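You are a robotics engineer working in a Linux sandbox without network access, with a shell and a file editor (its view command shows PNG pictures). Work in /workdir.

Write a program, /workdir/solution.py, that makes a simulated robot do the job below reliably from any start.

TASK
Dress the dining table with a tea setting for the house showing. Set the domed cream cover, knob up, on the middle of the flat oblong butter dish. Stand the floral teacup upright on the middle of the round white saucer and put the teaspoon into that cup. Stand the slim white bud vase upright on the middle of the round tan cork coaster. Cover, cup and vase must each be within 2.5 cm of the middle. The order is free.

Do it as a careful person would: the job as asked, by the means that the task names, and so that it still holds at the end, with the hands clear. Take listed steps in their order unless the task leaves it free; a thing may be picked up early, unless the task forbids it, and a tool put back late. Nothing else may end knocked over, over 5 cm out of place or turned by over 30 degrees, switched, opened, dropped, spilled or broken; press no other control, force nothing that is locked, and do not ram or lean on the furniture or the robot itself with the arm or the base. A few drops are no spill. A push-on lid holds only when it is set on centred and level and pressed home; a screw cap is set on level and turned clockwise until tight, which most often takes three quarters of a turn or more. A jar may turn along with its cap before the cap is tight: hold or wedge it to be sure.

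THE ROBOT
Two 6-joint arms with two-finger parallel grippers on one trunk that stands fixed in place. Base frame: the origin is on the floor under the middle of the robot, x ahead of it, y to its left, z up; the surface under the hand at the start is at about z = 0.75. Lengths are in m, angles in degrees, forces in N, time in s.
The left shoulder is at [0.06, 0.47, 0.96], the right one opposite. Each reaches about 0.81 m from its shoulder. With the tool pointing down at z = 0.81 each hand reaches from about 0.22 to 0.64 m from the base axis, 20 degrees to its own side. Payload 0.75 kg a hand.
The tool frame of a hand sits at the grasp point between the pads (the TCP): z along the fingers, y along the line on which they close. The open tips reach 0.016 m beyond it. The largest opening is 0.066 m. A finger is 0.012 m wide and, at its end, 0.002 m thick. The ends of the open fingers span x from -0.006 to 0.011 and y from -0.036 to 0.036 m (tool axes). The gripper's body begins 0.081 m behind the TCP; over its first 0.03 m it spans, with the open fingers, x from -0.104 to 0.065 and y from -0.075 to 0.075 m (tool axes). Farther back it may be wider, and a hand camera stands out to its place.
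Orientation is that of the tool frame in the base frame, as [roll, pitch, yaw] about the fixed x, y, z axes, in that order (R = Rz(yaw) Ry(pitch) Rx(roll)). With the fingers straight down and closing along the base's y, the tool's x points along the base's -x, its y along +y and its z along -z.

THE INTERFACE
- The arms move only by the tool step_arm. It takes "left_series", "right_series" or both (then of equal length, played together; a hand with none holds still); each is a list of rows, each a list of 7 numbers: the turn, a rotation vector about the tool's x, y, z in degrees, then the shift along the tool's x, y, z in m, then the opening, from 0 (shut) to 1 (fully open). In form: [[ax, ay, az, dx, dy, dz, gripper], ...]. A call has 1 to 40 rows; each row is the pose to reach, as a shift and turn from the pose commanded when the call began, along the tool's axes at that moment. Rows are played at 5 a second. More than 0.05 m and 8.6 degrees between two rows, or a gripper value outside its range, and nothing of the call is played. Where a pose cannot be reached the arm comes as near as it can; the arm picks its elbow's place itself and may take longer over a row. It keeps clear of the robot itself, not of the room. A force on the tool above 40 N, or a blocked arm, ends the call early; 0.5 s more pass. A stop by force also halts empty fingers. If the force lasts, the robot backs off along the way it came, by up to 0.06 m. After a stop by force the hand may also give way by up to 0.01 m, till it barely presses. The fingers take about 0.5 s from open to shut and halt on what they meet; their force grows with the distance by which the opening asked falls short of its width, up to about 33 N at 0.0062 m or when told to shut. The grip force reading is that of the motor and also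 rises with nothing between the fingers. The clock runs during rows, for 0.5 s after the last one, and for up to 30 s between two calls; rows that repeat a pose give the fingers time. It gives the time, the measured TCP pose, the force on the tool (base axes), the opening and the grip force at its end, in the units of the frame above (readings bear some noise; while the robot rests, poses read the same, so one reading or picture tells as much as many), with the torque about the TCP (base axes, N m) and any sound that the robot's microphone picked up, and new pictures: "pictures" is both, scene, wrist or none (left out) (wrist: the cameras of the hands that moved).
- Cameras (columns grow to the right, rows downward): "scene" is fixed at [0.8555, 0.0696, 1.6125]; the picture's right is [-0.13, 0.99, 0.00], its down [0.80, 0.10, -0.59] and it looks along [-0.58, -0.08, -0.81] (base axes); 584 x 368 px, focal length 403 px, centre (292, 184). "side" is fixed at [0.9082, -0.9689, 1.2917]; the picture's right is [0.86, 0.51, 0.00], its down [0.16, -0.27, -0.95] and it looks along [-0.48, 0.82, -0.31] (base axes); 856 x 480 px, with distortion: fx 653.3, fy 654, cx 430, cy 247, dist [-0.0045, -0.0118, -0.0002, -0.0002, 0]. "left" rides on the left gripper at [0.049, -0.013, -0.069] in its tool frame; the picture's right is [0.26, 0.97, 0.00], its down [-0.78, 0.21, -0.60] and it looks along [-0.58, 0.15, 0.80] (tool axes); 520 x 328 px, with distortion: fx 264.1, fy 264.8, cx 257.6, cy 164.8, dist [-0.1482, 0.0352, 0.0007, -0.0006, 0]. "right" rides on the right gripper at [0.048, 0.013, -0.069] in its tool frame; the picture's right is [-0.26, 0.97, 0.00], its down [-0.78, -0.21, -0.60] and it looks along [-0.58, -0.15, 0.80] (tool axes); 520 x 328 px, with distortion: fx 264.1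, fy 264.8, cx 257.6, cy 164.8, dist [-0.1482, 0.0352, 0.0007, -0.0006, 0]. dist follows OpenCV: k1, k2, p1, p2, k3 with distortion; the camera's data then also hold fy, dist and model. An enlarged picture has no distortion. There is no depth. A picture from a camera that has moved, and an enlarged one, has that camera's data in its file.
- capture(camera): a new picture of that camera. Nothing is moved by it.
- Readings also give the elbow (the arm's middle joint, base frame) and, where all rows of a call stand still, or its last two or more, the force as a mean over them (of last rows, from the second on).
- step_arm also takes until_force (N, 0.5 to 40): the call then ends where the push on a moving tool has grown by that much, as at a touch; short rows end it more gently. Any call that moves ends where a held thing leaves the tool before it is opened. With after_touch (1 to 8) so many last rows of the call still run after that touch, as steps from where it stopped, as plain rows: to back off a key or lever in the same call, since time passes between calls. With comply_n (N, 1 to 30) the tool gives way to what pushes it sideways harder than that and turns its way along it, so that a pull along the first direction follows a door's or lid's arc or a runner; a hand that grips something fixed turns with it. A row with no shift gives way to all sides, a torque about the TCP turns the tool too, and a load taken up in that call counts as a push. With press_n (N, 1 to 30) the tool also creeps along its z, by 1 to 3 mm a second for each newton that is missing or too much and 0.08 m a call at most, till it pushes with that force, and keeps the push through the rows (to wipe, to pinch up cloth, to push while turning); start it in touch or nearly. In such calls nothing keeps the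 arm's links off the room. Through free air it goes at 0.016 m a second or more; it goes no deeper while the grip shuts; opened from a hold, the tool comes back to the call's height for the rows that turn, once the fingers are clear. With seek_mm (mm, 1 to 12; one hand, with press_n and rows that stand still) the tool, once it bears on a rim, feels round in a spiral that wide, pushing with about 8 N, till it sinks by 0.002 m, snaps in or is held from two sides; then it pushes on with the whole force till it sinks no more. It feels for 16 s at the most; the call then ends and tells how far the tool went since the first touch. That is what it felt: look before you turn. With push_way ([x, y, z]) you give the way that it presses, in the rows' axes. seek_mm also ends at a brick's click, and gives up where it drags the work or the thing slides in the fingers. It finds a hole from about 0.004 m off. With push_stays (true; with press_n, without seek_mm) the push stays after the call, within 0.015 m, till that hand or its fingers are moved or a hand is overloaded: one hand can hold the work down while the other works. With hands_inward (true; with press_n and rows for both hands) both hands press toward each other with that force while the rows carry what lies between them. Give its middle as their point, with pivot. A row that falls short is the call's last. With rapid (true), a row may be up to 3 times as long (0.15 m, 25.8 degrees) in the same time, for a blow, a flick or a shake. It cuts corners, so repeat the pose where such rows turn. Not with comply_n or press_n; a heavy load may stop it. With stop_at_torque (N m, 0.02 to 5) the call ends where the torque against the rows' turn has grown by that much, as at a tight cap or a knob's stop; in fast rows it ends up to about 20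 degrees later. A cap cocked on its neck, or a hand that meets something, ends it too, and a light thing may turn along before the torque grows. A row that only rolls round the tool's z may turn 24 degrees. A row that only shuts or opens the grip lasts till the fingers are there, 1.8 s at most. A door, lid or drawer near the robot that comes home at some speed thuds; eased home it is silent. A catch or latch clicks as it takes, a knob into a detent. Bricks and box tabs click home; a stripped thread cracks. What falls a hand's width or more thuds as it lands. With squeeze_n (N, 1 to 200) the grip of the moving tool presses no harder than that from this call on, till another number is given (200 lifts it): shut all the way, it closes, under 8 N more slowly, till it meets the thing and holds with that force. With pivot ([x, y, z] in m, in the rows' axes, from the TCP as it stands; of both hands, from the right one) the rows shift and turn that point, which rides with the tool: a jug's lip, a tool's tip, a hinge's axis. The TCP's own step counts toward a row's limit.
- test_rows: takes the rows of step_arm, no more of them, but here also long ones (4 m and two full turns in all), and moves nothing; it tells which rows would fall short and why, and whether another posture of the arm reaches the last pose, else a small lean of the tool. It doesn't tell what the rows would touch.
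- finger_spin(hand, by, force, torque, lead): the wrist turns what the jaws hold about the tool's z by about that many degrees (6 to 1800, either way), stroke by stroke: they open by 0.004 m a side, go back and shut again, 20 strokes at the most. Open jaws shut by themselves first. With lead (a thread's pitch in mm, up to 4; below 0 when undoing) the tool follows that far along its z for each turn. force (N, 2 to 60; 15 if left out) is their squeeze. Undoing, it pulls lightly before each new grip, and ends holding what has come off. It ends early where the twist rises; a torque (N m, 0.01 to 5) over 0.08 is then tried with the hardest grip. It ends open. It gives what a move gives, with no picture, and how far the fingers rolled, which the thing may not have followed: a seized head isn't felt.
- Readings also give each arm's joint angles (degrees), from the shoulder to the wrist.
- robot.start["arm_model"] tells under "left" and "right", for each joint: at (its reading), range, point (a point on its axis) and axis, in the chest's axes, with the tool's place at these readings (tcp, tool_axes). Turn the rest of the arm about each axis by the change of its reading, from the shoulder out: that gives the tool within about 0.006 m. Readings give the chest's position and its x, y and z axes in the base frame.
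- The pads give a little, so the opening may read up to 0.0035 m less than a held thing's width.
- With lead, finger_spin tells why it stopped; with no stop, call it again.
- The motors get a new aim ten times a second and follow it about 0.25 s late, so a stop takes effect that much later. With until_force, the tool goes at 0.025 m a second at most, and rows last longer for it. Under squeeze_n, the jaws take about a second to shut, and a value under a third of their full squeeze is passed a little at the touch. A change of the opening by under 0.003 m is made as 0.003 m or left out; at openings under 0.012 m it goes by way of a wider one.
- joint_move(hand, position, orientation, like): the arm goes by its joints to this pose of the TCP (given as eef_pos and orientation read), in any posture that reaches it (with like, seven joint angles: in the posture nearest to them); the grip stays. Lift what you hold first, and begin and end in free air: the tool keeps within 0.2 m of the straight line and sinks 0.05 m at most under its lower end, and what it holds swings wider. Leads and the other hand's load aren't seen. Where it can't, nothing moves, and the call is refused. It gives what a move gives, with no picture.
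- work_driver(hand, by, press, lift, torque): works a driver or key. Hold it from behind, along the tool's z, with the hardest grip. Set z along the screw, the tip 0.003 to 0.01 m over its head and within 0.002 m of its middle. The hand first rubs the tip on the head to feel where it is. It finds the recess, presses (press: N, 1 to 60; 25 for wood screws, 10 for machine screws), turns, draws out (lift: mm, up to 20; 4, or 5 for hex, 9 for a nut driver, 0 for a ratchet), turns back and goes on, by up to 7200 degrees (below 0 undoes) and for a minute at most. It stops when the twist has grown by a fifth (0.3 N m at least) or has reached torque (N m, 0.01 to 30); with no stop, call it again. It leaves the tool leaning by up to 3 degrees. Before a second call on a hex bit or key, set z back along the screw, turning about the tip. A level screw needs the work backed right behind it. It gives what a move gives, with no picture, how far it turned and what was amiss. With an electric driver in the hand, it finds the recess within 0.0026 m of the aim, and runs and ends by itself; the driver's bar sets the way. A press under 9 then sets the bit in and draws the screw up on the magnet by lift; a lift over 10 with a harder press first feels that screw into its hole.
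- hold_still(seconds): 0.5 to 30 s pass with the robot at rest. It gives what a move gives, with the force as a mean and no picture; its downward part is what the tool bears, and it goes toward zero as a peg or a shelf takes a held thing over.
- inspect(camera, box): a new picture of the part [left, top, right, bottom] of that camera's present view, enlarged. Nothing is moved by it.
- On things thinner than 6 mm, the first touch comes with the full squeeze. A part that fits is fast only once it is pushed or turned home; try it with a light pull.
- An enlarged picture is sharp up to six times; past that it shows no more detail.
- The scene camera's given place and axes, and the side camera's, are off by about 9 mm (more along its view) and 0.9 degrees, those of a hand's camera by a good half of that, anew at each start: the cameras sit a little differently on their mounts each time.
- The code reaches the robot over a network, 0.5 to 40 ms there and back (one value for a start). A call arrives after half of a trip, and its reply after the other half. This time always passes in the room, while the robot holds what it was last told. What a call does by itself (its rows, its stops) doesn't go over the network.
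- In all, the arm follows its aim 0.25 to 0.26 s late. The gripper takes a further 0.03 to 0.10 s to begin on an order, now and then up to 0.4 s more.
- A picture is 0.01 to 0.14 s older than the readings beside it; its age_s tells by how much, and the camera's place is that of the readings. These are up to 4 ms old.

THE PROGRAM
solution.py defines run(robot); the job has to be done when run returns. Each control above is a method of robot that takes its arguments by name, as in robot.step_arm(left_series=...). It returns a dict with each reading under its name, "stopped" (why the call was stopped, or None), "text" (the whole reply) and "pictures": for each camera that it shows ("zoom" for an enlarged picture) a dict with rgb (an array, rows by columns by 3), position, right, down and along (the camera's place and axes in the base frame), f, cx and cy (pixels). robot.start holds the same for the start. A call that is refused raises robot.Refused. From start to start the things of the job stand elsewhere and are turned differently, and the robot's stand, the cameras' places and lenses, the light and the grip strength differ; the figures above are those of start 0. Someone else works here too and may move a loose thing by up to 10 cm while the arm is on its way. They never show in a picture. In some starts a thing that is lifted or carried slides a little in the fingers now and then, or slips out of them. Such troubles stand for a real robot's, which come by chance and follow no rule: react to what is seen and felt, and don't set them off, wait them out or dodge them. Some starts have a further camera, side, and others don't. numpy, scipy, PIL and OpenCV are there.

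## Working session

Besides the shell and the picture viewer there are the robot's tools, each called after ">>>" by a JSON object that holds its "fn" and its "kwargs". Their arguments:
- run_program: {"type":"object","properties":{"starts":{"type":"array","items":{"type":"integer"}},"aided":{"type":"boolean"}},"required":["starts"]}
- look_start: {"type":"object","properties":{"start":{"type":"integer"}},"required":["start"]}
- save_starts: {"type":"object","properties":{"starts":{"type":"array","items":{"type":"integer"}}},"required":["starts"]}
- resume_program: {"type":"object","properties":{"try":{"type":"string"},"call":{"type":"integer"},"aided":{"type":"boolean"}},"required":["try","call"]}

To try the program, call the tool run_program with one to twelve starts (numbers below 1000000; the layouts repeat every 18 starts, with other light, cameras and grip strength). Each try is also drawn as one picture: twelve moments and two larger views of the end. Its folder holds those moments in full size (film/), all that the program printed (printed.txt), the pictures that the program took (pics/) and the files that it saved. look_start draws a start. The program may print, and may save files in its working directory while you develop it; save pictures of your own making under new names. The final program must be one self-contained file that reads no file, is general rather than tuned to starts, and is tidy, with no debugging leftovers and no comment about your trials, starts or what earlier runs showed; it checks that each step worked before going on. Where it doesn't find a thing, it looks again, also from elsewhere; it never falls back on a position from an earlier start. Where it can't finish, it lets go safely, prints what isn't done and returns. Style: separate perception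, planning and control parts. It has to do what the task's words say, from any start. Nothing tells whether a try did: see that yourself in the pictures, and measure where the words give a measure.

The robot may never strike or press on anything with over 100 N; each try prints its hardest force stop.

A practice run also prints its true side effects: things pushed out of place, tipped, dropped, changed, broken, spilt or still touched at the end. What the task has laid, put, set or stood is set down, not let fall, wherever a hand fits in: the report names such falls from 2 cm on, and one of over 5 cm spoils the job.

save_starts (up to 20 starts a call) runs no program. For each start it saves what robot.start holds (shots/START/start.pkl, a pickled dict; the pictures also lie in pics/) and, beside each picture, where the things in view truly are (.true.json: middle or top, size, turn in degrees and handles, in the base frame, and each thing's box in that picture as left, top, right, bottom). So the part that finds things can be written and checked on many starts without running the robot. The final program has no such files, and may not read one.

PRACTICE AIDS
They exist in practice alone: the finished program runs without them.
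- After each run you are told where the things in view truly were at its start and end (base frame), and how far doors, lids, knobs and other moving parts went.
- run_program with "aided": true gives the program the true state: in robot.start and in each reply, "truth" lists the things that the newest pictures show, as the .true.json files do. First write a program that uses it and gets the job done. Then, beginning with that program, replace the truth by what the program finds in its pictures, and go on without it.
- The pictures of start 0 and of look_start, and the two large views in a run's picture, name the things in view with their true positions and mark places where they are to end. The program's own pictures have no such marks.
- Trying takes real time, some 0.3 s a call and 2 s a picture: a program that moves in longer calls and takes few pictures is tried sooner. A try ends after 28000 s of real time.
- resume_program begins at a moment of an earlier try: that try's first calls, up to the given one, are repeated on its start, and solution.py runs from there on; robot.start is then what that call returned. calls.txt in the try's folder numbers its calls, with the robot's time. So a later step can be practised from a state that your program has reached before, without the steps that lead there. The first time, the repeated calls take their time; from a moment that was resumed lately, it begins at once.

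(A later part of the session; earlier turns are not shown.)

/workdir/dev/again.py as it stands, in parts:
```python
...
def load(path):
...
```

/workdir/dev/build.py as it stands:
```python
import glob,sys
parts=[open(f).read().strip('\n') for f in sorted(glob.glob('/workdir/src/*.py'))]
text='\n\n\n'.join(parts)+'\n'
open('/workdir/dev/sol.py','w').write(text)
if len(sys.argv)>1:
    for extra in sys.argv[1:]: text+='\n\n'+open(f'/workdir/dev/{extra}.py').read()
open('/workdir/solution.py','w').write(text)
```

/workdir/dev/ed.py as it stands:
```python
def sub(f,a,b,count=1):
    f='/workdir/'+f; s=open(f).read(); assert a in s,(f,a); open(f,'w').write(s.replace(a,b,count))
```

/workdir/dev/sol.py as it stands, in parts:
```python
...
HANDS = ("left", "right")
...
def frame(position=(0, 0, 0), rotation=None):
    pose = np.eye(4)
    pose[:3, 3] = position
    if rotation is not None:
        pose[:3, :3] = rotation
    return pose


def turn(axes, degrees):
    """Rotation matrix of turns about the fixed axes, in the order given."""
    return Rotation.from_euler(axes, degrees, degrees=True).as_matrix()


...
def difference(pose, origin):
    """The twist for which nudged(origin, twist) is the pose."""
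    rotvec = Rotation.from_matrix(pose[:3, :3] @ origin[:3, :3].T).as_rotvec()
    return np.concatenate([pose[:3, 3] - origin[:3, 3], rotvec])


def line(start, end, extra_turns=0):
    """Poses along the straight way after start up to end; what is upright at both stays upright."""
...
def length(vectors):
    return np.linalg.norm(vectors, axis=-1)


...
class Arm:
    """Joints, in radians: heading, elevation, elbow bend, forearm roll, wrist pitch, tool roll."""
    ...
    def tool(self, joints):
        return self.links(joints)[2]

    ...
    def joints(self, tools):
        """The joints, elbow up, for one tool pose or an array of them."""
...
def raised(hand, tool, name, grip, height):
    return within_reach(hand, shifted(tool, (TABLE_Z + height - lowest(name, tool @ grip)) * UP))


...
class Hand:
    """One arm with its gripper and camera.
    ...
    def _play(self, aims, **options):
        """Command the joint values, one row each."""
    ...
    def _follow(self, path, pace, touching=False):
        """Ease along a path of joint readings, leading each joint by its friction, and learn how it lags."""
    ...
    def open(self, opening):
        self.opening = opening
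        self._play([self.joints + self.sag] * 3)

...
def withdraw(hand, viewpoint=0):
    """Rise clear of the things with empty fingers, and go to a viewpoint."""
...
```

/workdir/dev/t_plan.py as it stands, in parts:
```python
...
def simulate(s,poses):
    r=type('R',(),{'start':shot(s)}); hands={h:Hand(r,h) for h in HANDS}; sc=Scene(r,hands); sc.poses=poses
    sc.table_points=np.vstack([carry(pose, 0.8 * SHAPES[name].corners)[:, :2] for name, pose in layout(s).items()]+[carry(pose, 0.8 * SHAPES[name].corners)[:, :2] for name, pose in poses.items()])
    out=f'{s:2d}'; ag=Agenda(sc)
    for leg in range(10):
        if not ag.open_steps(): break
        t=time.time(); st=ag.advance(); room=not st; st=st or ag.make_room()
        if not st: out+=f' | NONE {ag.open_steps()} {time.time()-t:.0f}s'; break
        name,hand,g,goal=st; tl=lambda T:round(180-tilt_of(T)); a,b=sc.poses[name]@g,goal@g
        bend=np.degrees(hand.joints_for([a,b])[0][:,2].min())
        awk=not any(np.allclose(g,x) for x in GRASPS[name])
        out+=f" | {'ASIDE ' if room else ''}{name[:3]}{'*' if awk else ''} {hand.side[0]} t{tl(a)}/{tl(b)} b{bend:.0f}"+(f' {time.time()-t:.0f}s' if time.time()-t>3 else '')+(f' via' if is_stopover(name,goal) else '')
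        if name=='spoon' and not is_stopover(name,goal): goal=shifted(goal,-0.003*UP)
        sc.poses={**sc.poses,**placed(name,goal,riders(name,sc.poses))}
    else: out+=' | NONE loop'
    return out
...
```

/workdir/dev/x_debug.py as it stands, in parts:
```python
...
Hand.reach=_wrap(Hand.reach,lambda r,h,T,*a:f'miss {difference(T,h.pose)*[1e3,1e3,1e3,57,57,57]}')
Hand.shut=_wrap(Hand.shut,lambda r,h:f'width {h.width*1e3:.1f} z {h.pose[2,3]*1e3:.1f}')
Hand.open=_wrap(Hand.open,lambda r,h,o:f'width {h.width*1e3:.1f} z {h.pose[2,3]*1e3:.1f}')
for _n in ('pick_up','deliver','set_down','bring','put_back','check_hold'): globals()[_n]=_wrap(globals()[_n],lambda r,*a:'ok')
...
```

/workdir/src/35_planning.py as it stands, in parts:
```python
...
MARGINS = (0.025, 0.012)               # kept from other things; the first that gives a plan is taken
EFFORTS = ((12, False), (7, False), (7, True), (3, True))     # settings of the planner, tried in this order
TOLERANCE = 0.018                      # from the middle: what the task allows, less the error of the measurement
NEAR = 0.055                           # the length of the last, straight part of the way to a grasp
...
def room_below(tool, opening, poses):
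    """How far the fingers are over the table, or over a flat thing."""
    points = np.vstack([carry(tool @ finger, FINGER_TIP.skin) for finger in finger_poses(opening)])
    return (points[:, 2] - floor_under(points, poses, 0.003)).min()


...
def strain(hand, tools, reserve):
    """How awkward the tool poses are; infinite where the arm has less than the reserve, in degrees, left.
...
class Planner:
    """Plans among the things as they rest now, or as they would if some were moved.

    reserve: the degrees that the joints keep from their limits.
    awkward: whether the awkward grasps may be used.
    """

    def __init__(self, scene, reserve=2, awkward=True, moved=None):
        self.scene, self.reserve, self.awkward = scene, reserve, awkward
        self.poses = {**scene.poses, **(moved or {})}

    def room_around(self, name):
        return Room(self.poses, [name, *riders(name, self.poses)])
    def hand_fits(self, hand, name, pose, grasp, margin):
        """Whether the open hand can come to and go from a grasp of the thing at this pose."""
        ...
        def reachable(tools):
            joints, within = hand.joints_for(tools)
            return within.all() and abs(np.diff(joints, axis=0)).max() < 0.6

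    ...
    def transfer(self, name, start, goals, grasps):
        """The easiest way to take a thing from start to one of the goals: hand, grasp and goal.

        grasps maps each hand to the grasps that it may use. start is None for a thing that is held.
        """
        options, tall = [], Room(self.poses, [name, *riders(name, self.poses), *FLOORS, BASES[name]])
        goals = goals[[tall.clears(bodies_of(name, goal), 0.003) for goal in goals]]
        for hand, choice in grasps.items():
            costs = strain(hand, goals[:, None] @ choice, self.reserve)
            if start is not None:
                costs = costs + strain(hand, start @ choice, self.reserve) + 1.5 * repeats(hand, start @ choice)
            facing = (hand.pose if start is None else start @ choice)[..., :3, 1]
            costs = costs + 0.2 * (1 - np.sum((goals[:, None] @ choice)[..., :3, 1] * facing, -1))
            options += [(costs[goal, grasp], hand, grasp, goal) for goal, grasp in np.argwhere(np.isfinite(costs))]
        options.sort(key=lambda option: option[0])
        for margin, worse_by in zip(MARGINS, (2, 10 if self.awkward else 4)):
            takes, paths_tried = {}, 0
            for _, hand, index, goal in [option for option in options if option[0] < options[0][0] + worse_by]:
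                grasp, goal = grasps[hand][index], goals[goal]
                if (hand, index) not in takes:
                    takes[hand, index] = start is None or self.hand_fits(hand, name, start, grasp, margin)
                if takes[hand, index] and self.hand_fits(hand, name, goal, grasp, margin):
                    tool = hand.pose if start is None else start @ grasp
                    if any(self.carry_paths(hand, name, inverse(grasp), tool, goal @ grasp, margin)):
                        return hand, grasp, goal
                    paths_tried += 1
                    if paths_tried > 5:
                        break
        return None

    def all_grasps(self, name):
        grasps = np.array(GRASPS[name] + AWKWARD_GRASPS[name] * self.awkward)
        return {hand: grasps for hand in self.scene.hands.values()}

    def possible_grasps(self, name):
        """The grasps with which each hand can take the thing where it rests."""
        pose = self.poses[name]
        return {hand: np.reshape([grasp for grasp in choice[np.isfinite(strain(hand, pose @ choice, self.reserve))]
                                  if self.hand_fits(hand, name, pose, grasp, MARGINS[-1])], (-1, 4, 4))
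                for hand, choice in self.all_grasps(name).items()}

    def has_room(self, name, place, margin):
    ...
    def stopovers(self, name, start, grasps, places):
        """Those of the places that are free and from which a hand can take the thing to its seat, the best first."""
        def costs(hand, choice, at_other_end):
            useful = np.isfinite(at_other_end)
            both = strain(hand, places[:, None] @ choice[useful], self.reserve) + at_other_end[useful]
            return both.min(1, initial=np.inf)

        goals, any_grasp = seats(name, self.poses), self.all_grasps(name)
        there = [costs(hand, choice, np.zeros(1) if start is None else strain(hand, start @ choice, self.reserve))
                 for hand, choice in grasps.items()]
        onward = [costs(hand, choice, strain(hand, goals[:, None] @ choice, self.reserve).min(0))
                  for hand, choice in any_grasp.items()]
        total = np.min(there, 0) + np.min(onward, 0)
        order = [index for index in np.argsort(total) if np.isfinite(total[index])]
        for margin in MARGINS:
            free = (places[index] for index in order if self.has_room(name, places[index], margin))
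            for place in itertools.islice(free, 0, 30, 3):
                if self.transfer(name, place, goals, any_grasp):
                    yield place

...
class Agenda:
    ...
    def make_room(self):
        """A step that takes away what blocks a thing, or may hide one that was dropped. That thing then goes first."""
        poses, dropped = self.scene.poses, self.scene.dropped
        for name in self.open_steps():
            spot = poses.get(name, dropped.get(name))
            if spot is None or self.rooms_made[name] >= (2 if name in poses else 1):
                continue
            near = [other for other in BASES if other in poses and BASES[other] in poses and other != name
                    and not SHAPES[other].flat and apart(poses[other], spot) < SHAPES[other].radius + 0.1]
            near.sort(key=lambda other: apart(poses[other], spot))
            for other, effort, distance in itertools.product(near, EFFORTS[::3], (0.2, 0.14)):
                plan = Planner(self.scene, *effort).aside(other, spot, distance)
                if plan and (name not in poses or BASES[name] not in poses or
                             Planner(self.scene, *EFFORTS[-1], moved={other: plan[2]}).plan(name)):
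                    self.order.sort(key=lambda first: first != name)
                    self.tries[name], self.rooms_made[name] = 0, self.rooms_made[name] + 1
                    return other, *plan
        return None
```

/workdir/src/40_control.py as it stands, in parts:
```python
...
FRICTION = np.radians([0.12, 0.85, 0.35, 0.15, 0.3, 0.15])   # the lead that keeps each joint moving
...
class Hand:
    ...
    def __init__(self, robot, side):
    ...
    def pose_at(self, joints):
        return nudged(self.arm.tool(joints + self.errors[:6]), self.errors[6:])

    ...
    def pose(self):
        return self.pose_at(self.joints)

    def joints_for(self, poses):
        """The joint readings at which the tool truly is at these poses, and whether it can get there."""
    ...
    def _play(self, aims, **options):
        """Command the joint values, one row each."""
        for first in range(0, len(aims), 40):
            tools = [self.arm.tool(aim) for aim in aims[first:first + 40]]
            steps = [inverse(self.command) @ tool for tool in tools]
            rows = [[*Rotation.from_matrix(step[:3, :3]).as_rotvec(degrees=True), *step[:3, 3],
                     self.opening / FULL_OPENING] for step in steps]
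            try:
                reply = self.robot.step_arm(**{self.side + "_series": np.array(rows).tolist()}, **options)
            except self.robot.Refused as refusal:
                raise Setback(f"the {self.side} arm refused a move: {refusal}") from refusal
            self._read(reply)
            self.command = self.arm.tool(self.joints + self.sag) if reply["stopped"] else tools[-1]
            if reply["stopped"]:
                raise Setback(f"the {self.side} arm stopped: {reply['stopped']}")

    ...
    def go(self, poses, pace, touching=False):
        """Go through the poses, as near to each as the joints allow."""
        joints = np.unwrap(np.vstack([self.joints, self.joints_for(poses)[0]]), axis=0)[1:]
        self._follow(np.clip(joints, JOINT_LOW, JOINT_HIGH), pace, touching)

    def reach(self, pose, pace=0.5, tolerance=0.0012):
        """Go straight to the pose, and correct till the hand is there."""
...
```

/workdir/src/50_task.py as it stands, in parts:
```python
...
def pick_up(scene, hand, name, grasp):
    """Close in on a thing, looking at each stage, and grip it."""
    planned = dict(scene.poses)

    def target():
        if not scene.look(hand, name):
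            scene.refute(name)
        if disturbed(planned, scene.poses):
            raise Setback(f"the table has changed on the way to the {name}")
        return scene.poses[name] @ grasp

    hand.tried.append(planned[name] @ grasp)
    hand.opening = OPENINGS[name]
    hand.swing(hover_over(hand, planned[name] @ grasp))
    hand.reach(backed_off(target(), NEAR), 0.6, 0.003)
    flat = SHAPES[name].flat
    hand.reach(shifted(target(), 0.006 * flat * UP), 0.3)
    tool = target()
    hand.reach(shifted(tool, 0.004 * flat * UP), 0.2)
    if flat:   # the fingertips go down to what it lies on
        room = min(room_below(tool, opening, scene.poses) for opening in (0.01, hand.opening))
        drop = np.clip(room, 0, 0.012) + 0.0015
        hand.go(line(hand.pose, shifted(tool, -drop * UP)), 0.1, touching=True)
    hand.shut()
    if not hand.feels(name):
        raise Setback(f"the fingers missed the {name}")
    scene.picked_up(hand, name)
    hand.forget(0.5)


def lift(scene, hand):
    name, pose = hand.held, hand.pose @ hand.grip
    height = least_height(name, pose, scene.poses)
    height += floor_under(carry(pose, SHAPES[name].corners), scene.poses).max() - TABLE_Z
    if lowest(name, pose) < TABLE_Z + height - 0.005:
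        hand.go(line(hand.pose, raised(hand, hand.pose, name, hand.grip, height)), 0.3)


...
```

View /tmp/m.png

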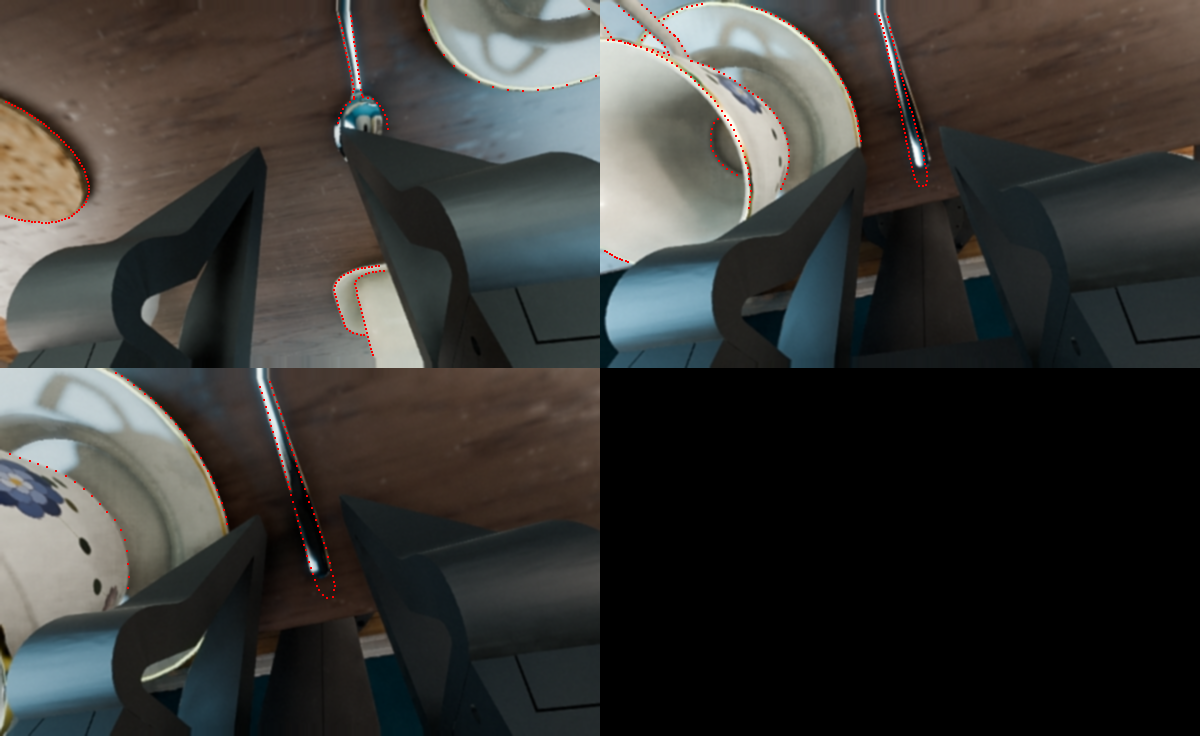

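```bash
cd /workdir && export OMP_NUM_THREADS=1 && grep -B6 -m1 STOPPED runs/011_start15/log.txt | cut -c1-200 | grep -v corr; grep "plan cover" runs/011_start15/log.txt; grep -n "MOVED dish" -B8 -A3 runs/014_start31/log.txt | grep -v corr | cut -c1-170 | head -40; sed -i 's/^EFFORTS = .*/EFFORTS = ((17, False), (12, False), (7, False), (7, True), (3, True))/' dev/sol.py; python3 dev/t_plan.py plain 0 18 | cut -c1-200
```

```text
[21 62s] MOVED cover [0.592, 0.312, 0.787] -> [0.589, 0.312, 0.814] yaw 90.0 90.0 tilt 1
[23 62s] LOOK 5 dis:98/- sau:99/- coa:87/- vas:86/82 cup:85/91 spo:82/- cov:96/88
[23 62s]     err [ 1.2 -2.1 -0. ] cov[-1.8  0.  -1.1]t1
[23 62s] plan cover left goal [610. -14. 756.] tilt 50 top 0.86 q [-44.  16.  33.  13.  25. -12.] cpu 0.1
[23 62s] plan_held cover left goal [610. -14. 756.] tilt 50 top 0.86 q [-44.  16.  33.  13.  25. -12.] cpu 0.1
[24 69s] STOPPED stopped in row 27 (left hand): the force on the tool passed its limit at 40 N (the readings are from after the stop); the commanded pose is now the measured one | time: 68.9 left_eef_
[7 10s] plan cover left goal [610. -15. 756.] tilt 50 top 0.86 q [-43.  16.  32.  15.  25. -14.] cpu 0.1
[23 62s] plan cover left goal [610. -14. 756.] tilt 50 top 0.86 q [-44.  16.  33.  13.  25. -12.] cpu 0.1
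[28 73s] plan cover left goal [610. -14. 756.] tilt 47 top 0.87 q [-43.  15.  29.  10.  30. -10.] cpu 0.0
100-[91 168s]     err [ 9.   5.8 -0. ] coa[ 2.5 -3.5  0. ] cov[-0.4 -0.1 -1.2]t1
101-[93 172s] STOPPED stopped in row 6 (left hand): the force on the tool passed its limit at 40 N (the readings are from after the stop); the commanded pose is now the m
102-[93 172s] SETBACK in reach the left arm stopped: stopped in row 6 (left hand): the force on the tool passed its limit at 40 N (the readings are from after the stop); 
103-[93 172s] SETBACK in bring the left arm stopped: stopped in row 6 (left hand): the force on the tool passed its limit at 40 N (the readings are from after the stop); 
104-[94 173s] shut width 22.5 z 834.0 cpu 0.0
105-[95 174s] STOPPED stopped in row 3 (left hand): the force on the tool passed its limit at 40 N (the readings are from after the stop); the commanded pose is now the m
106-[96 176s] shut width 22.5 z 834.1 cpu 0.0
107-[96 176s] safest_path heights 2 3 3 4 4 4 4 5 5 5 5 5 5 5 4 3 3 3 3 3 3 3 3 3 3 cpu 0.5
108:[97 185s] MOVED dish [0.586, -0.04, 0.758] -> [0.578, -0.031, 0.758] yaw 90.0 89.0 tilt 0
109-[98 187s] put_back ok cpu 0.6
110-[99 188s] open width 52.4 z 830.8 cpu 0.0
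111-[99 188s] deliver ok cpu 4.0
  0 | cov l t40/40 b35 | cup l t10/10 b56 | spo l t30/15 b43 | vas r t0/0 b57
  1 | cov l t40/40 b46 | cup l t10/10 b54 | spo r t0/45 b55 | vas r t30/30 b58
  2 | cov l t15/15 b44 via | cov r t40/40 b47 | cup l t10/10 b64 | spo r t10/35 b69 | vas r t0/0 b54
  3 | cov l t30/30 b46 | cup l t10/10 b56 | spo l t20/25 b45 | vas r t0/0 b71
  4 | cov l t50/50 b42 | cup l t10/10 b64 | spo r t0/45 b43 | vas r t0/0 b59
  5 | cov l t0/0 b45 via | cov r t40/40 b47 | cup l t10/10 b70 | spo r t20/25 b48 | vas r t0/0 b63
  6 | cov l t30/30 b46 via | cov r t30/30 b49 | cup l t10/10 b57 via | cup r t10/10 b51 | spo r t0/45 b49 | vas r t15/15 b53
  7 | cov l t15/15 b51 via | cov r t40/40 b32 | cup l t10/10 b52 | spo r t10/35 b73 | vas r t15/15 b60
  8 | cov l t0/0 b53 via | cov r t40/40 b44 | cup l t10/10 b53 | spo r t10/35 b63 | vas r t15/15 b60
  9 | cov l t50/50 b32 | cup l t10/10 b52 | spo r t10/35 b55 | vas r t15/15 b46
 10 | cov l t40/40 b43 | cup l t10/10 b52 | spo r t10/35 b48 | vas r t30/30 b55
 11 | cov l t15/15 b52 via | cov r t50/50 b45 | cup l t10/10 b55 | spo r t0/45 b56 | vas r t0/0 b68
 12 | cov l t30/30 b50 | cup l t10/10 b85 | spo l t0/45 b59 | vas r t45/45 b53
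 13 | cov l t50/50 b27 | cup l t10/10 b51 | spo r t0/45 b47 | vas r t0/0 b58
 14 | cov l t30/30 b50 | cup l t10/10 b52 | spo l t20/25 b51 | vas r t15/15 b46
 15 | cov l t50/50 b34 | cup l t10/10 b50 | spo l t0/45 b43 | vas r t15/15 b57
 16 | cov l t40/40 b49 | cup l t10/10 b55 | spo l t20/25 b52 | vas r t0/0 b68
 17 | cov l t30/30 b57 via | cov r t40/40 b44 | cup l t10/10 b50 | spo r t0/45 b55 | vas r t45/45 b46
```

```bash
cd /workdir; cat dev/x_stop.py | head -30; cat > dev/x_force.py <<'EOF'
import pickle as _pk
def run(robot):
    rec=[]
    class R:
        start=robot.start; Refused=robot.Refused; capture=staticmethod(robot.capture)
        def step_arm(s,**k):
            r=robot.step_arm(**k); side='left' if 'left_series' in k else 'right'
            rec.append((side,r[side+'_eef_pos'],r[side+'_orientation'],r[side+'_ft_force'],r[side+'_ft_torque'],r['stopped'])); return r
    rng=np.random.default_rng(0)
    for side,m in (('left',1),('right',-1)):
        h=Hand(R(),side); withdraw(h)
        for q in ([-30,50,70,0,70,0],[-30,38,45,0,45,0],[-40,33,38,0,35,0],[-40,30,32,0,25,0],[-40,30,27,0,50,0],[-40,38,50,0,22,0]):
            q=np.radians(q)*[m,1,1,m,1,m]
            try:
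                h._follow(np.linspace(h.joints,q,10)[1:],1.0)
                for i in range(10):
                    d=np.radians(1.6)*rng.choice([-1,1],6)
                    h._play([h.joints+h.sag+0.5*d,h.joints+h.sag+d])
            except Setback as e: print(np.degrees(q).round(),str(e)[:60])
        withdraw(h)
    _pk.dump((rec,{k:v for k,v in robot.start.items() if k!='pictures'}),open('rec.pkl','wb'))
EOF
python3 dev/build.py x_force
```

```text
def run(robot):
    np.set_printoptions(suppress=True,precision=2,linewidth=200)
    h=Hand(robot,'left')
    def at(d,tilt): return tool_at((0.06+d*np.cos(-0.6),0.47+d*np.sin(-0.6),0.97),0,-34,tilt)
    def settle(T):
        h.swing(T); h.reach(T); print('sag',np.degrees(h.sag),'q',np.degrees(h.joints))
    settle(at(0.5,10))
    h.shut(); print('empty width',h.width); h.open(0.066)
    for k in range(2):
        before=h.command
        r=robot.step_arm(left_series=[[0,0,0,0.01*i,0,0,1] for i in range(1,6)],until_force=0.5); h._read(r)
        print(r['stopped'], r['left_eef_pos'], 'cmd was',before[:3,3]*1e3,'sag cart',difference(h.arm.tool(h.joints+h.sag),h.arm.tool(h.joints))[:3]*1e3)
        if k==0: print(r['text'])
        h.command=h.arm.tool(h.joints+h.sag)
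        r=robot.hold_still(seconds=2); print(' later',r['left_eef_pos'])
        r=robot.step_arm(left_series=[[0,0,0,0,0,0,1]]*3); print(' zero rows',r['left_eef_pos'])
        for _ in range(2): settle(at(0.45,10)); settle(at(0.5,10))
    for d in (0.55,0.58,0.60,0.62,0.635):
        for pace in (0.6,0.2):
            try:
                h.reach(at(d,15),0.3,0.004); h.go(line(h.pose,at(d-0.015,15)),pace); f=robot.hold_still(seconds=0.5)['left_ft_force']; h.go(line(h.pose,at(d,15)),pace); g=robot.hold_still(seconds=0.5)['left_ft_force']
                print(d,pace,'bend',np.degrees(h.joints[2]).round(),length(f).round(),length(g).round())
            except Setback as e: print(d,pace,np.degrees(h.joints[2]).round(),str(e)[:60])
```

>>> {"fn": "run_program", "kwargs": {"starts": [31,13,15], "aided": true}}

```text
start 31: the program ran to its end; ended at 166 s after 132 calls; force stops 1, the hardest at 40 N; side effects: none; picture: runs/015_start31/film.png
truly, at the start (base frame, m): butter dish lid middle [0.642, 0.286, 0.787], turned 90.0 degrees; butter dish top [0.59, -0.041, 0.756], turned 90.0 degrees; floral teacup middle [0.349, 0.145, 0.783], turned 0.0 degrees; saucer top [0.434, 0.002, 0.755], turned 85.0 degrees; teaspoon middle [0.326, -0.213, 0.757], turned 71.0 degrees; bud vase middle [0.549, -0.316, 0.825], turned -99.0 degrees; coaster top [0.439, -0.277, 0.756], turned 177.0 degrees; gold-rimmed saucer middle [0.434, 0.002, 0.759], turned 85.0 degrees; coaster middle [0.439, -0.277, 0.753], turned 177.0 degrees
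truly, at the end (base frame, m): butter dish lid middle [0.642, 0.286, 0.787], turned 90.0 degrees; butter dish top [0.59, -0.041, 0.756], turned 90.0 degrees; floral teacup middle [0.349, 0.145, 0.783], turned 0.0 degrees; saucer top [0.434, 0.002, 0.755], turned 85.0 degrees; teaspoon middle [0.326, -0.213, 0.757], turned 71.0 degrees; bud vase middle [0.549, -0.316, 0.825], turned -99.0 degrees; coaster top [0.439, -0.277, 0.756], turned 177.0 degrees; coaster middle [0.439, -0.277, 0.753], turned 177.0 degrees
[-40.  30.  32.   0.  25.   0.] the left arm stopped: stopped in row 2 (left hand): the forc

start 13: the program ran to its end; ended at 160 s after 123 calls; force stops 2, the hardest at 40 N; side effects: none; picture: runs/015_start13/film.png
truly, at the start (base frame, m): butter dish lid middle [0.642, 0.286, 0.787], turned 90.0 degrees; butter dish top [0.59, -0.041, 0.756], turned 90.0 degrees; floral teacup middle [0.349, 0.145, 0.783], turned 0.0 degrees; saucer top [0.434, 0.002, 0.755], turned 85.0 degrees; teaspoon middle [0.326, -0.213, 0.757], turned 71.0 degrees; bud vase middle [0.549, -0.316, 0.825], turned -99.0 degrees; coaster top [0.439, -0.277, 0.756], turned 177.0 degrees; coaster middle [0.439, -0.277, 0.753], turned 177.0 degrees; gold-rimmed saucer middle [0.434, 0.002, 0.759], turned 85.0 degrees; butter dish middle [0.59, -0.041, 0.758], turned 90.0 degrees
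truly, at the end (base frame, m): butter dish lid middle [0.642, 0.286, 0.787], turned 90.0 degrees; butter dish top [0.59, -0.041, 0.756], turned 90.0 degrees; floral teacup middle [0.349, 0.145, 0.783], turned 0.0 degrees; saucer top [0.434, 0.002, 0.755], turned 85.0 degrees; teaspoon middle [0.326, -0.213, 0.757], turned 71.0 degrees; bud vase middle [0.549, -0.316, 0.825], turned -99.0 degrees; coaster top [0.439, -0.277, 0.756], turned 177.0 degrees; coaster middle [0.439, -0.277, 0.753], turned 177.0 degrees
[-40.  30.  27.   0.  50.   0.] the left arm stopped: stopped in row 2 (left hand): the forc
[40. 30. 27. -0. 50. -0.] the right arm stopped: stopped in row 1 (right hand): the fo

start 15: the program ran to its end; ended at 165 s after 132 calls; force stops 1, the hardest at 40 N; side effects: none; picture: runs/015_start15/film.png
truly, at the start (base frame, m): butter dish lid middle [0.592, 0.312, 0.787], turned 90.0 degrees; butter dish top [0.609, -0.013, 0.756], turned 98.0 degrees; floral teacup middle [0.545, 0.172, 0.783], turned 0.0 degrees; saucer top [0.359, 0.133, 0.755], turned 98.0 degrees; teaspoon middle [0.384, -0.019, 0.757], turned -23.0 degrees; bud vase middle [0.596, -0.276, 0.825], turned 33.0 degrees; coaster top [0.424, -0.291, 0.756], turned 165.0 degrees; gold-rimmed saucer middle [0.359, 0.133, 0.759], turned 98.0 degrees; coaster middle [0.424, -0.291, 0.753], turned 165.0 degrees; butter dish middle [0.609, -0.013, 0.758], turned 98.0 degrees
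truly, at the end (base frame, m): butter dish lid middle [0.592, 0.312, 0.787], turned 90.0 degrees; butter dish top [0.609, -0.013, 0.756], turned 98.0 degrees; floral teacup middle [0.545, 0.172, 0.783], turned 0.0 degrees; saucer top [0.359, 0.133, 0.755], turned 98.0 degrees; teaspoon middle [0.384, -0.019, 0.757], turned -23.0 degrees; bud vase middle [0.596, -0.276, 0.825], turned 33.0 degrees; coaster top [0.424, -0.291, 0.756], turned 165.0 degrees; coaster middle [0.424, -0.291, 0.753], turned 165.0 degrees
[40. 30. 32. -0. 25. -0.] the right arm stopped: stopped in row 2 (right hand): the fo
```

```bash
cd /workdir && export OMP_NUM_THREADS=1 && python3 dev/build.py x_debug && cat > /tmp/f.py <<'EOF'
import sys; sys.path.insert(0,'/workdir/dev')
from util import *
np.set_printoptions(suppress=True,precision=2,linewidth=200)
def jac(arm,q):
    T=arm.tool(q); return np.transpose([difference(arm.tool(q+d),T)/1e-5 for d in 1e-5*np.eye(6)])
for s in (31,13,15):
    rec,start=pickle.load(open(f'runs/015_start{s}/rec.pkl','rb'))
    for side in HANDS:
        arm=Arm(start,side); taus=[]; by={}
        for sd,p,o,F,M,st in rec:
            if sd!=side: continue
            q=arm.joints(frame(p,turn('xyz',o))); taus.append(jac(arm,q).T@np.r_[F,M]); by.setdefault((int(np.degrees(q[2])//6*6),int(np.degrees(q[4])//12*12)),[]).append(length(np.array(F)))
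        print(s,side,'tau90',np.percentile(np.abs(taus),90,axis=0),'max',np.abs(taus).max(0),{k:round(max(v)) for k,v in sorted(by.items()) if len(v)>2})
tf=np.array([1.0,1.5,1.0,0.1,0.2,0.1])
EOF
python3 /tmp/f.py
```

```text
31 left tau90 [0.82 4.75 5.66 0.19 4.01 0.09] max [1.12 6.89 6.57 0.34 5.31 0.11] {(24, 24): 10, (24, 36): 31, (24, 48): 36, (30, 24): 25, (36, 36): 31, (42, 36): 24, (48, 12): 31, (48, 24): 29, (48, 36): 23, (66, 60): 20, (66, 72): 20}
31 right tau90 [0.91 5.27 5.99 0.19 4.68 0.13] max [1.24 6.01 6.56 0.37 5.61 0.15] {(24, 36): 40, (24, 48): 37, (30, 12): 34, (30, 24): 19, (30, 36): 12, (36, 24): 21, (42, 48): 27, (48, 12): 8, (48, 24): 26, (66, 60): 21, (66, 72): 12}
13 left tau90 [0.75 4.87 5.92 0.21 4.17 0.1 ] max [1.26 6.04 6.73 0.42 5.53 0.14] {(24, 48): 35, (30, 24): 35, (36, 24): 28, (36, 36): 30, (42, 12): 31, (42, 36): 26, (48, 12): 28, (60, 72): 20, (66, 60): 20, (66, 72): 20}
13 right tau90 [0.75 5.32 5.35 0.19 4.02 0.12] max [1.49 6.89 6.25 0.39 5.75 0.17] {(24, 24): 36, (24, 48): 21, (30, 24): 29, (36, 24): 32, (42, 36): 25, (42, 48): 23, (48, 12): 29, (66, 60): 20}
15 left tau90 [0.73 4.73 5.17 0.26 3.88 0.12] max [1.44 5.8  5.95 0.35 5.11 0.14] {(18, 48): 32, (24, 24): 33, (24, 48): 34, (30, 24): 28, (36, 24): 25, (36, 36): 30, (42, 36): 21, (48, 12): 28, (48, 36): 23, (66, 60): 18, (66, 72): 20}
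15 right tau90 [0.83 5.31 6.02 0.21 4.76 0.12] max [1.38 5.87 6.58 0.58 5.41 0.15] {(24, 12): 14, (24, 36): 39, (24, 48): 35, (30, 24): 29, (30, 36): 36, (36, 24): 27, (42, 36): 30, (48, 12): 27, (66, 72): 21}
```

```bash
cd /workdir && grep -v "corr\|find\|err\|LOOK" runs/014_start31/log.txt | sed -n 42,110p | cut -c1-140 | grep -v "SETBACK in bring"; python3 - <<'EOF'
import pickle,glob,numpy as np
np.set_printoptions(suppress=True,precision=1,linewidth=200)
for f in sorted(glob.glob('/workdir/runs/014_start31/state*.pkl'))[3:50:3]:
    h=pickle.loads(pickle.load(open(f,'rb'))['state'])['hands']['left']; print(f[-6:-4],np.degrees(h['sag']),np.degrees(h['joints']).round(),np.degrees(h['friction']))
EOF
```

```text
[93 172s] STOPPED stopped in row 6 (left hand): the force on the tool passed its limit at 40 N (the readings are from after the stop); the c
[93 172s] SETBACK in reach the left arm stopped: stopped in row 6 (left hand): the force on the tool passed its limit at 40 N (the readings 
[94 173s] shut width 22.5 z 834.0 cpu 0.0
[95 174s] STOPPED stopped in row 3 (left hand): the force on the tool passed its limit at 40 N (the readings are from after the stop); the c
[96 176s] shut width 22.5 z 834.1 cpu 0.0
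[96 176s] safest_path heights 2 3 3 4 4 4 4 5 5 5 5 5 5 5 4 3 3 3 3 3 3 3 3 3 3 cpu 0.5
[97 185s] MOVED dish [0.586, -0.04, 0.758] -> [0.578, -0.031, 0.758] yaw 90.0 89.0 tilt 0
[98 187s] put_back ok cpu 0.6
[99 188s] open width 52.4 z 830.8 cpu 0.0
[99 188s] deliver ok cpu 4.0
[108 196s] plan cover left goal [585. -24. 756.] tilt 50 q [-39.  18.  37. -39.  29.  49.] cpu 0.0
[115 213s] reach miss [ 0.3  0.2 -1.6 -0.2  0.4  0.4] cpu 0.0
[120 219s] reach miss [ 0.9 -0.4  0.3  0.1 -0.2 -0.2] cpu 0.0
[126 225s] reach miss [ 0.1 -0.5  0.5  0.  -0.5 -0.3] cpu 0.0
[127 227s] shut width 22.5 z 822.4 cpu 0.0
[127 227s] pick_up ok cpu 1.7
[128 229s] MOVED cover [0.651, 0.304, 0.788] -> [0.648, 0.304, 0.804] yaw 90.0 89.0 tilt 1
[130 229s] safest_path heights 3 3 3 3 3 3 3 3 3 4 5 5 5 5 5 5 5 4 4 4 4 4 3 3 cpu 0.5
[138 246s] SETBACK in reach the left hand does not get where it is sent
[139 248s] shut width 22.5 z 831.5 cpu 0.0
[142 250s] safest_path heights 3 3 3 cpu 0.4
[150 261s] SETBACK in reach the left hand does not get where it is sent
[151 263s] shut width 22.5 z 830.6 cpu 0.0
[154 265s] safest_path heights 3 3 3 cpu 0.4
[161 274s] STOPPED stopped in row 4 (left hand): the force on the tool passed its limit at 40 N (the readings are from after the stop); the 
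[161 274s] SETBACK in reach the left arm stopped: stopped in row 4 (left hand): the force on the tool passed its limit at 40 N (the readings
[162 276s] shut width 22.3 z 835.9 cpu 0.0
[165 278s] safest_path heights 3 3 3 cpu 0.4
[173 288s] SETBACK in reach the left hand does not get where it is sent
[174 290s] shut width 22.3 z 834.3 cpu 0.0
[174 290s] safest_path heights 2 3 3 4 4 4 4 5 5 5 5 5 5 5 4 3 3 3 3 3 3 3 3 3 3 cpu 0.5
[175 292s] STOPPED stopped in row 3 (left hand): the force on the tool passed its limit at 40 N (the readings are from after the stop); the 
[175 292s] SETBACK in put_back the left arm stopped: stopped in row 3 (left hand): the force on the tool passed its limit at 40 N (the readi
[176 294s] shut width 22.3 z 840.7 cpu 0.0
[177 295s] open width 52.4 z 841.8 cpu 0.0
[177 295s] deliver ok cpu 7.4
[186 304s] plan cup left goal [439.   8. 755.] tilt 10 q [-55.  32.  53.   4.  62.  50.] cpu 0.1
[194 322s] reach miss [ 0.7 -1.   6.3 -0.8 -0.4 -0.3] cpu 0.0
[201 332s] SETBACK in reach the left hand does not get where it is sent
[201 332s] SETBACK in pick_up the left hand does not get where it is sent
[209 340s] plan cup left goal [439.   8. 755.] tilt 10 q [-45.  30.  51. -11.  64. -38.] cpu 0.1
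[217 357s] reach miss [ 0.3 -0.9  4.3 -0.4 -0.4  0. ] cpu 0.0
[224 366s] SETBACK in reach the left hand does not get where it is sent
[224 366s] SETBACK in pick_up the left hand does not get where it is sent
[232 374s] plan cup left goal [440.  10. 755.] tilt 10 q [-55.  32.  55.   4.  61.  51.] cpu 0.0
[240 392s] SETBACK in reach the left hand does not get where it is sent
[240 392s] SETBACK in pick_up the left hand does not get where it is sent
[249 399s] plan spoon right goal [341. 189. 804.] tilt 55 q [ 60.  20.  42.  59.  29. 108.] cpu 0.1
[254 414s] reach miss [-0.  -1.1  0.4  0.   0.3 -0.3] cpu 0.0
[257 417s] reach miss [ 0.5  0.1 -0.7  0.2 -0.1  0.2] cpu 0.0
[260 419s] reach miss [-0.1  0.3 -0.5 -0.3  0.1 -0.1] cpu 0.0
[262 423s] shut width 6.7 z 765.8 cpu 0.0
[262 423s] pick_up ok cpu 1.8
[263 425s] MOVED spoon [0.326, -0.213, 0.757] -> [0.324, -0.214, 0.768] yaw 71.0 72.0 tilt 11
[265 425s] safest_path heights 1 2 2 2 2 2 2 2 2 2 2 2 2 3 3 3 3 3 3 3 3 3 3 4 5 6 8 9 9 10 9 9 9 9 9 cpu 0.7
[271 445s] reach miss [ 0.5 -0.2  0.1  0.  -0.2  0.1] cpu 0.0
[273 445s] bring ok cpu 1.9
[278 453s] reach miss [-1.3 -0.  -1.5  0.1  0.2  0.1] cpu 0.0
[280 456s] open width 31.6 z 829.1 cpu 0.0
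[282 456s] set_down ok cpu 0.6
[282 456s] deliver ok cpu 3.4
[288 468s] plan vase right goal [ 451. -271.  756.] tilt 0 q [26. 58. 85.  2. 64. -3.] cpu 0.0
[292 484s] reach miss [ 0.3 -2.3 -0.5 -0.2  0.  -0.1] cpu 0.0
[299 492s] reach miss [ 0.5 -0.2  2.7  0.1 -0.3  0.1] cpu 0.0
04 [-0.1  0.4 -0.1 -1.1  0.3  0.3] [ -8.  36.  74. -76.  29.  99.] [0.2 0.7 0.3 0.1 0.2 0.1]
07 [-0.1  3.4 -0.3 -0.8 -0.2 -0. ] [-42.  19.  33.  -6.  32.   5.] [0.2 1.5 0.5 0.1 0.3 0.1]
10 [ 1.1  2.3 -0.  -3.6  1.1  2.5] [  4.  62.  92. -62.  41.  92.] [0.1 1.1 0.7 0.3 0.1 0.2]
13 [ 0.2  3.5 -0.5 -3.3  1.3  1.3] [ -7.  38.  74. -69.  32.  93.] [0.2 1.3 0.7 0.1 0.2 0.1]
16 [ 0.3  5.7 -0.2 -1.4 -0.1  0.7] [-42.  22.  36.  -8.  35.   6.] [0.2 1.7 0.7 0.2 0.2 0.1]
19 [ 0.6  4.1 -1.5 -3.1  2.4  0. ] [ -0.  38.  66. -61.  51.  98.] [0.2 1.1 0.5 0.1 0.2 0.3]
22 [ 0.1  5.7 -1.1 -2.   1.3  0.2] [-38.  19.  37. -38.  33.  47.] [0.2 1.  0.3 0.3 0.1 0.1]
25 [ 0.3  5.7 -0.9 -1.3  0.9  0.1] [-39.  20.  37. -33.  32.  43.] [0.2 1.7 0.3 0.1 0.1 0.2]
28 [ 0.2  5.7 -1.5 -1.3  1.  -0.1] [-38.  19.  33. -35.  39.  43.] [0.1 1.5 0.3 0.1 0.1 0.1]
31 [ 0.5  5.7 -0.6 -0.4  1.6  1.1] [-57.  65. 102.   7.  48.  43.] [0.2 1.7 0.5 0.3 0.4 0.2]
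34 [ 0.9  5.7 -1.  -1.7  2.   1.6] [-40.  65. 101. -13.  49. -31.] [0.2 1.5 0.4 0.3 0.3 0.3]
37 [ 1.4  4.6 -2.1 -0.9  1.9  1.6] [ -5. 105.  98.  -2.  94.  69.] [0.2 1.4 0.3 0.3 0.6 0.3]
40 [ 1.4  4.6 -2.1 -0.9  1.9  1.6] [ -5. 105.  98.  -2.  94.  69.] [0.2 1.4 0.3 0.3 0.6 0.3]
43 [ 1.4  4.6 -2.1 -0.9  1.9  1.6] [ -5. 105.  98.  -2.  94.  69.] [0.2 1.4 0.3 0.3 0.6 0.3]
46 [ 1.4  4.6 -2.1 -0.9  1.9  1.6] [ -5. 105.  98.  -2.  94.  69.] [0.2 1.4 0.3 0.3 0.6 0.3]
49 [ 1.4  4.6 -2.1 -0.9  1.9  1.6] [ -5. 105.  98.  -2.  94.  69.] [0.2 1.4 0.3 0.3 0.6 0.3]
```

```bash
cd /workdir && export OMP_NUM_THREADS=1 && cat > /tmp/e3.py <<'EOF'
import sys; sys.path.insert(0,'/workdir/dev')
from ed import sub
sub('src/40_control.py','self.arm.tool(self.joints + self.sag) if reply["stopped"]','self.arm.tool(self.joints) if reply["stopped"]')
sub('src/35_planning.py','''EFFORTS = ((12, False), (7, False), (7, True), (3, True))     # settings of the planner, tried in this order
''','''# Settings of the planner, tried in this order.
EFFORTS = ((15, 15, False), (7, 15, False), (7, 12, False), (7, 7, False), (7, 7, True), (3, 3, True))
''')
sub('src/35_planning.py','''    reserve: the degrees that the joints keep from their limits.
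''','''    take_reserve, put_reserve: the degrees that the joints keep from their limits at either end of a transfer.
''')
sub('src/35_planning.py','''    def __init__(self, scene, reserve=2, awkward=True, moved=None):
        self.scene, self.reserve, self.awkward = scene, reserve, awkward
''','''    def __init__(self, scene, take_reserve=2, put_reserve=2, awkward=True, moved=None):
        self.scene, self.take_reserve, self.put_reserve, self.awkward = scene, take_reserve, put_reserve, awkward
''')
sub('src/35_planning.py','costs = strain(hand, goals[:, None] @ choice, self.reserve)','costs = strain(hand, goals[:, None] @ choice, self.put_reserve)')
sub('src/35_planning.py','costs + strain(hand, start @ choice, self.reserve) + 1.5','costs + strain(hand, start @ choice, self.take_reserve) + 1.5')
sub('src/35_planning.py','''        return {hand: np.reshape([grasp for grasp in choice[np.isfinite(strain(hand, pose @ choice, self.reserve))]
                                  if self.hand_fits(hand, name, pose, grasp, MARGINS[-1])], (-1, 4, 4))
                for hand, choice in self.all_grasps(name).items()}
''','''        reachable = {hand: choice[np.isfinite(strain(hand, pose @ choice, self.take_reserve))]
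                     for hand, choice in self.all_grasps(name).items()}
        return {hand: choice[[self.hand_fits(hand, name, pose, grasp, MARGINS[-1]) for grasp in choice]]
                for hand, choice in reachable.items()}
''')
sub('src/35_planning.py','choice[useful], self.reserve)','choice[useful], self.put_reserve)')
sub('src/35_planning.py','''        there = [costs(hand, choice, np.zeros(1) if start is None else strain(hand, start @ choice, self.reserve))
''','''        there = [costs(hand, choice, np.zeros(1) if start is None else strain(hand, start @ choice, self.take_reserve))
''')
sub('src/35_planning.py','choice, self.reserve).min(0))','choice, self.put_reserve).min(0))')
sub('src/35_planning.py','EFFORTS[::3]','(EFFORTS[0], EFFORTS[-1])')
sub('src/50_task.py','drop = np.clip(room, 0, 0.012) + 0.0015','drop = np.clip(room, 0, 0.012) + 0.0035')
sub('dev/x_debug.py',"""f'width {h.width*1e3:.1f} z {h.pose[2,3]*1e3:.1f}')
Hand.open""","""f'width {h.width*1e3:.1f} z {h.pose[2,3]*1e3:.1f} tips {room_below(h.pose,h.width,{})*1e3:.1f} sag {np.degrees(h.sag)}')
Hand.open""")
EOF
python3 /tmp/e3.py && grep -n "self.reserve" src/*.py; cat > dev/x_force.py <<'EOF'
def run(robot):
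    np.set_printoptions(suppress=True,precision=1,linewidth=200)
    rng=np.random.default_rng(0); h=Hand(robot,'left'); withdraw(h)
    def to(q): h._follow(np.linspace(h.joints,np.radians(q),10)[1:],1.0)
    def settle():
        to([-30,50,70,0,70,0]); first=difference(h.pose,h.pose_at(np.radians([-30,50,70,0,70,0])))[:3]*1e3
        to([-30,45,60,0,70,0]); to([-30,50,70,0,70,0]); to([-30,52,72,0,70,0]); print('first miss',first,'sag',np.degrees(h.sag))
    settle()
    for k in range(5):
        try:
            to([-40,30,24,0,50,0])
            for i in range(25):
                d=np.radians(1.6)*rng.choice([-1,1],6); h._play([h.joints+h.sag+0.5*d,h.joints+h.sag+d])
                if i%4==3: to([-40,30,24,0,50,0])
        except Setback as e: print('stop')
        settle()
EOF
python3 dev/build.py x_force; python3 dev/t_plan.py plain 0 18 | cut -c1-200
```

```text
  0 | cov l t50/50 b39 | cup l t10/10 b56 | spo l t30/15 b43 | vas r t0/0 b57
  1 | cov l t40/40 b46 | cup l t10/10 b54 | spo r t0/45 b55 | vas r t30/30 b58
  2 | cov l t30/30 b58 via | cov r t30/30 b42 | cup l t10/10 b64 | spo r t10/35 b69 | vas r t0/0 b54
  3 | cov l t30/30 b46 | cup l t10/10 b56 | spo l t20/25 b45 | vas r t0/0 b71
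  4 | cov l t40/40 b43 | cup l t10/10 b64 | spo r t0/45 b43 | vas r t0/0 b59
  5 | cov l t0/0 b44 via | cov r t50/50 b43 | cup l t10/10 b70 | spo r t20/25 b48 | vas r t0/0 b63
  6 | cov l t30/30 b46 via | cov r t30/30 b49 | cup l t10/10 b57 via | cup r t10/10 b51 | spo r t10/35 b51 | vas r t15/15 b53
  7 | cov l t15/15 b51 via | cov r t40/40 b32 | cup l t10/10 b52 | spo r t10/35 b73 | vas r t15/15 b60
  8 | cov l t0/0 b53 via | cov r t40/40 b44 | cup l t10/10 b53 | spo r t10/35 b63 | vas r t15/15 b60
  9 | cov l t50/50 b32 | cup l t10/10 b52 | spo r t10/35 b55 | vas r t15/15 b46
 10 | cov l t40/40 b43 | cup l t10/10 b52 | spo r t10/35 b48 | vas r t30/30 b55
 11 | cov l t0/0 b52 via | cov r t40/40 b40 | cup l t10/10 b55 | spo r t0/45 b56 | vas r t0/0 b68
 12 | cov l t30/30 b50 | cup l t10/10 b85 | spo l t0/45 b59 | vas r t30/30 b40
 13 | cov l t50/50 b27 | cup l t10/10 b51 | spo r t0/45 b47 | vas r t0/0 b58
 14 | cov l t30/30 b50 | cup l t10/10 b52 | spo l t20/25 b51 | vas r t15/15 b46
 15 | cov l t50/50 b34 | cup l t10/10 b50 | spo l t0/45 b43 | vas r t15/15 b57
 16 | cov l t30/30 b41 | cup l t10/10 b55 | spo l t20/25 b52 | vas r t0/0 b68
 17 | cov l t30/30 b57 via | cov r t40/40 b44 | cup l t10/10 b50 | spo r t0/45 b55 | vas r t45/45 b46
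```

>>> {"fn": "run_program", "kwargs": {"starts": [31], "aided": true}}

```text
start 31: the program ran to its end; ended at 122 s after 73 calls; force stops 5, the hardest at 40 N; side effects: none; picture: runs/016_start31/film.png
truly, at the start (base frame, m): butter dish lid middle [0.642, 0.286, 0.787], turned 90.0 degrees; butter dish top [0.59, -0.041, 0.756], turned 90.0 degrees; floral teacup middle [0.349, 0.145, 0.783], turned 0.0 degrees; saucer top [0.434, 0.002, 0.755], turned 85.0 degrees; teaspoon middle [0.326, -0.213, 0.757], turned 71.0 degrees; bud vase middle [0.549, -0.316, 0.825], turned -99.0 degrees; coaster top [0.439, -0.277, 0.756], turned 177.0 degrees; gold-rimmed saucer middle [0.434, 0.002, 0.759], turned 85.0 degrees; coaster middle [0.439, -0.277, 0.753], turned 177.0 degrees
truly, at the end (base frame, m): butter dish lid middle [0.642, 0.286, 0.787], turned 90.0 degrees; butter dish top [0.59, -0.041, 0.756], turned 90.0 degrees; floral teacup middle [0.349, 0.145, 0.783], turned 0.0 degrees; saucer top [0.434, 0.002, 0.755], turned 85.0 degrees; teaspoon middle [0.326, -0.213, 0.757], turned 71.0 degrees; bud vase middle [0.549, -0.316, 0.825], turned -99.0 degrees; coaster top [0.439, -0.277, 0.756], turned 177.0 degrees; gold-rimmed saucer middle [0.434, 0.002, 0.759], turned 85.0 degrees; butter dish middle [0.59, -0.041, 0.758], turned 90.0 degrees; coaster middle [0.439, -0.277, 0.753], turned 177.0 degrees
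first miss [ 1.1  6.5 -8. ] sag [ 0.2  1.5  0.1 -0.9 -0.1  0.5]
stop
first miss [-0.2 -2.3 11.2] sag [-0.1 -0.2 -0.4  0.2  0.1 -0.3]
stop
first miss [ 0.4  0.4 -9.1] sag [-0.   0.6 -0.3 -0.1  0.7  0.1]
stop
first miss [ 0.2 -1.9 10. ] sag [ 0.  -0.1  0.1  0.2 -0.2  0. ]
stop
first miss [ 3.8 -1.3  9.5] sag [ 0.  -0.3 -0.2  0.2  0.4 -0.4]
stop
first miss [1.6 1.7 1.7] sag [-0.2  0.  -0.3  0.2  0.5 -0.3]
```

```bash
cd /workdir && export OMP_NUM_THREADS=1 && cat > /tmp/e4.py <<'EOF'
import sys; sys.path.insert(0,'/workdir/dev')
from ed import sub
sub('src/40_control.py','''            self.command = self.arm.tool(self.joints) if reply["stopped"] else tools[-1]
            if reply["stopped"]:
''','''            self.command = tools[-1]
            if reply["stopped"]:   # the arm now holds itself where it is; in doubt, aim a little high
                self.command, self.sag = self.arm.tool(self.joints), FRICTION * (0, 1, 0, 0, 0, 0)
''')
sub('src/50_task.py','''        hand.go(line(hand.pose, raised(hand, hand.pose, name, hand.grip, height)), 0.3)
''','''        hand.reach(raised(hand, hand.pose, name, hand.grip, height), 0.3, 0.008)
''')
sub('dev/t_plan.py','''bend=np.degrees(hand.joints_for([a,b])[0][:,2].min())''','''bend=np.degrees(hand.joints_for([a,b])[0][:,2])''')
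sub('dev/t_plan.py','''b{bend:.0f}''','''b{bend[0]:.0f}/{bend[1]:.0f}''')
EOF
python3 /tmp/e4.py && python3 dev/build.py x_debug && python3 dev/t_plan.py plain 0 18 | cut -c1-70 | grep -E "^ +(5|7|9|13|15) "; (python3 dev/t_plan.py moved 0 110 > /tmp/moved.txt &  python3 dev/t_plan.py spoon 0 130 > /tmp/spoon.txt; wait); grep -c NONE /tmp/moved.txt /tmp/spoon.txt; grep -c via /tmp/spoon.txt; grep NONE /tmp/moved.txt /tmp/spoon.txt | cut -c1-200
```

```text
  5 | cov l t0/0 b53/44 via | cov r t50/50 b43/54 | cup l t10/10 b98/7
  7 | cov l t15/15 b63/51 via | cov r t40/40 b32/38 | cup l t10/10 b95
  9 | cov l t50/50 b32/32 | cup l t10/10 b95/52 | spo r t10/35 b105/55
 13 | cov l t50/50 b66/27 | cup l t10/10 b104/51 | spo r t0/45 b110/47
 15 | cov l t50/50 b83/34 | cup l t10/10 b50/76 | spo l t0/45 b43/66 |
/tmp/moved.txt:0
/tmp/spoon.txt:0
16
```

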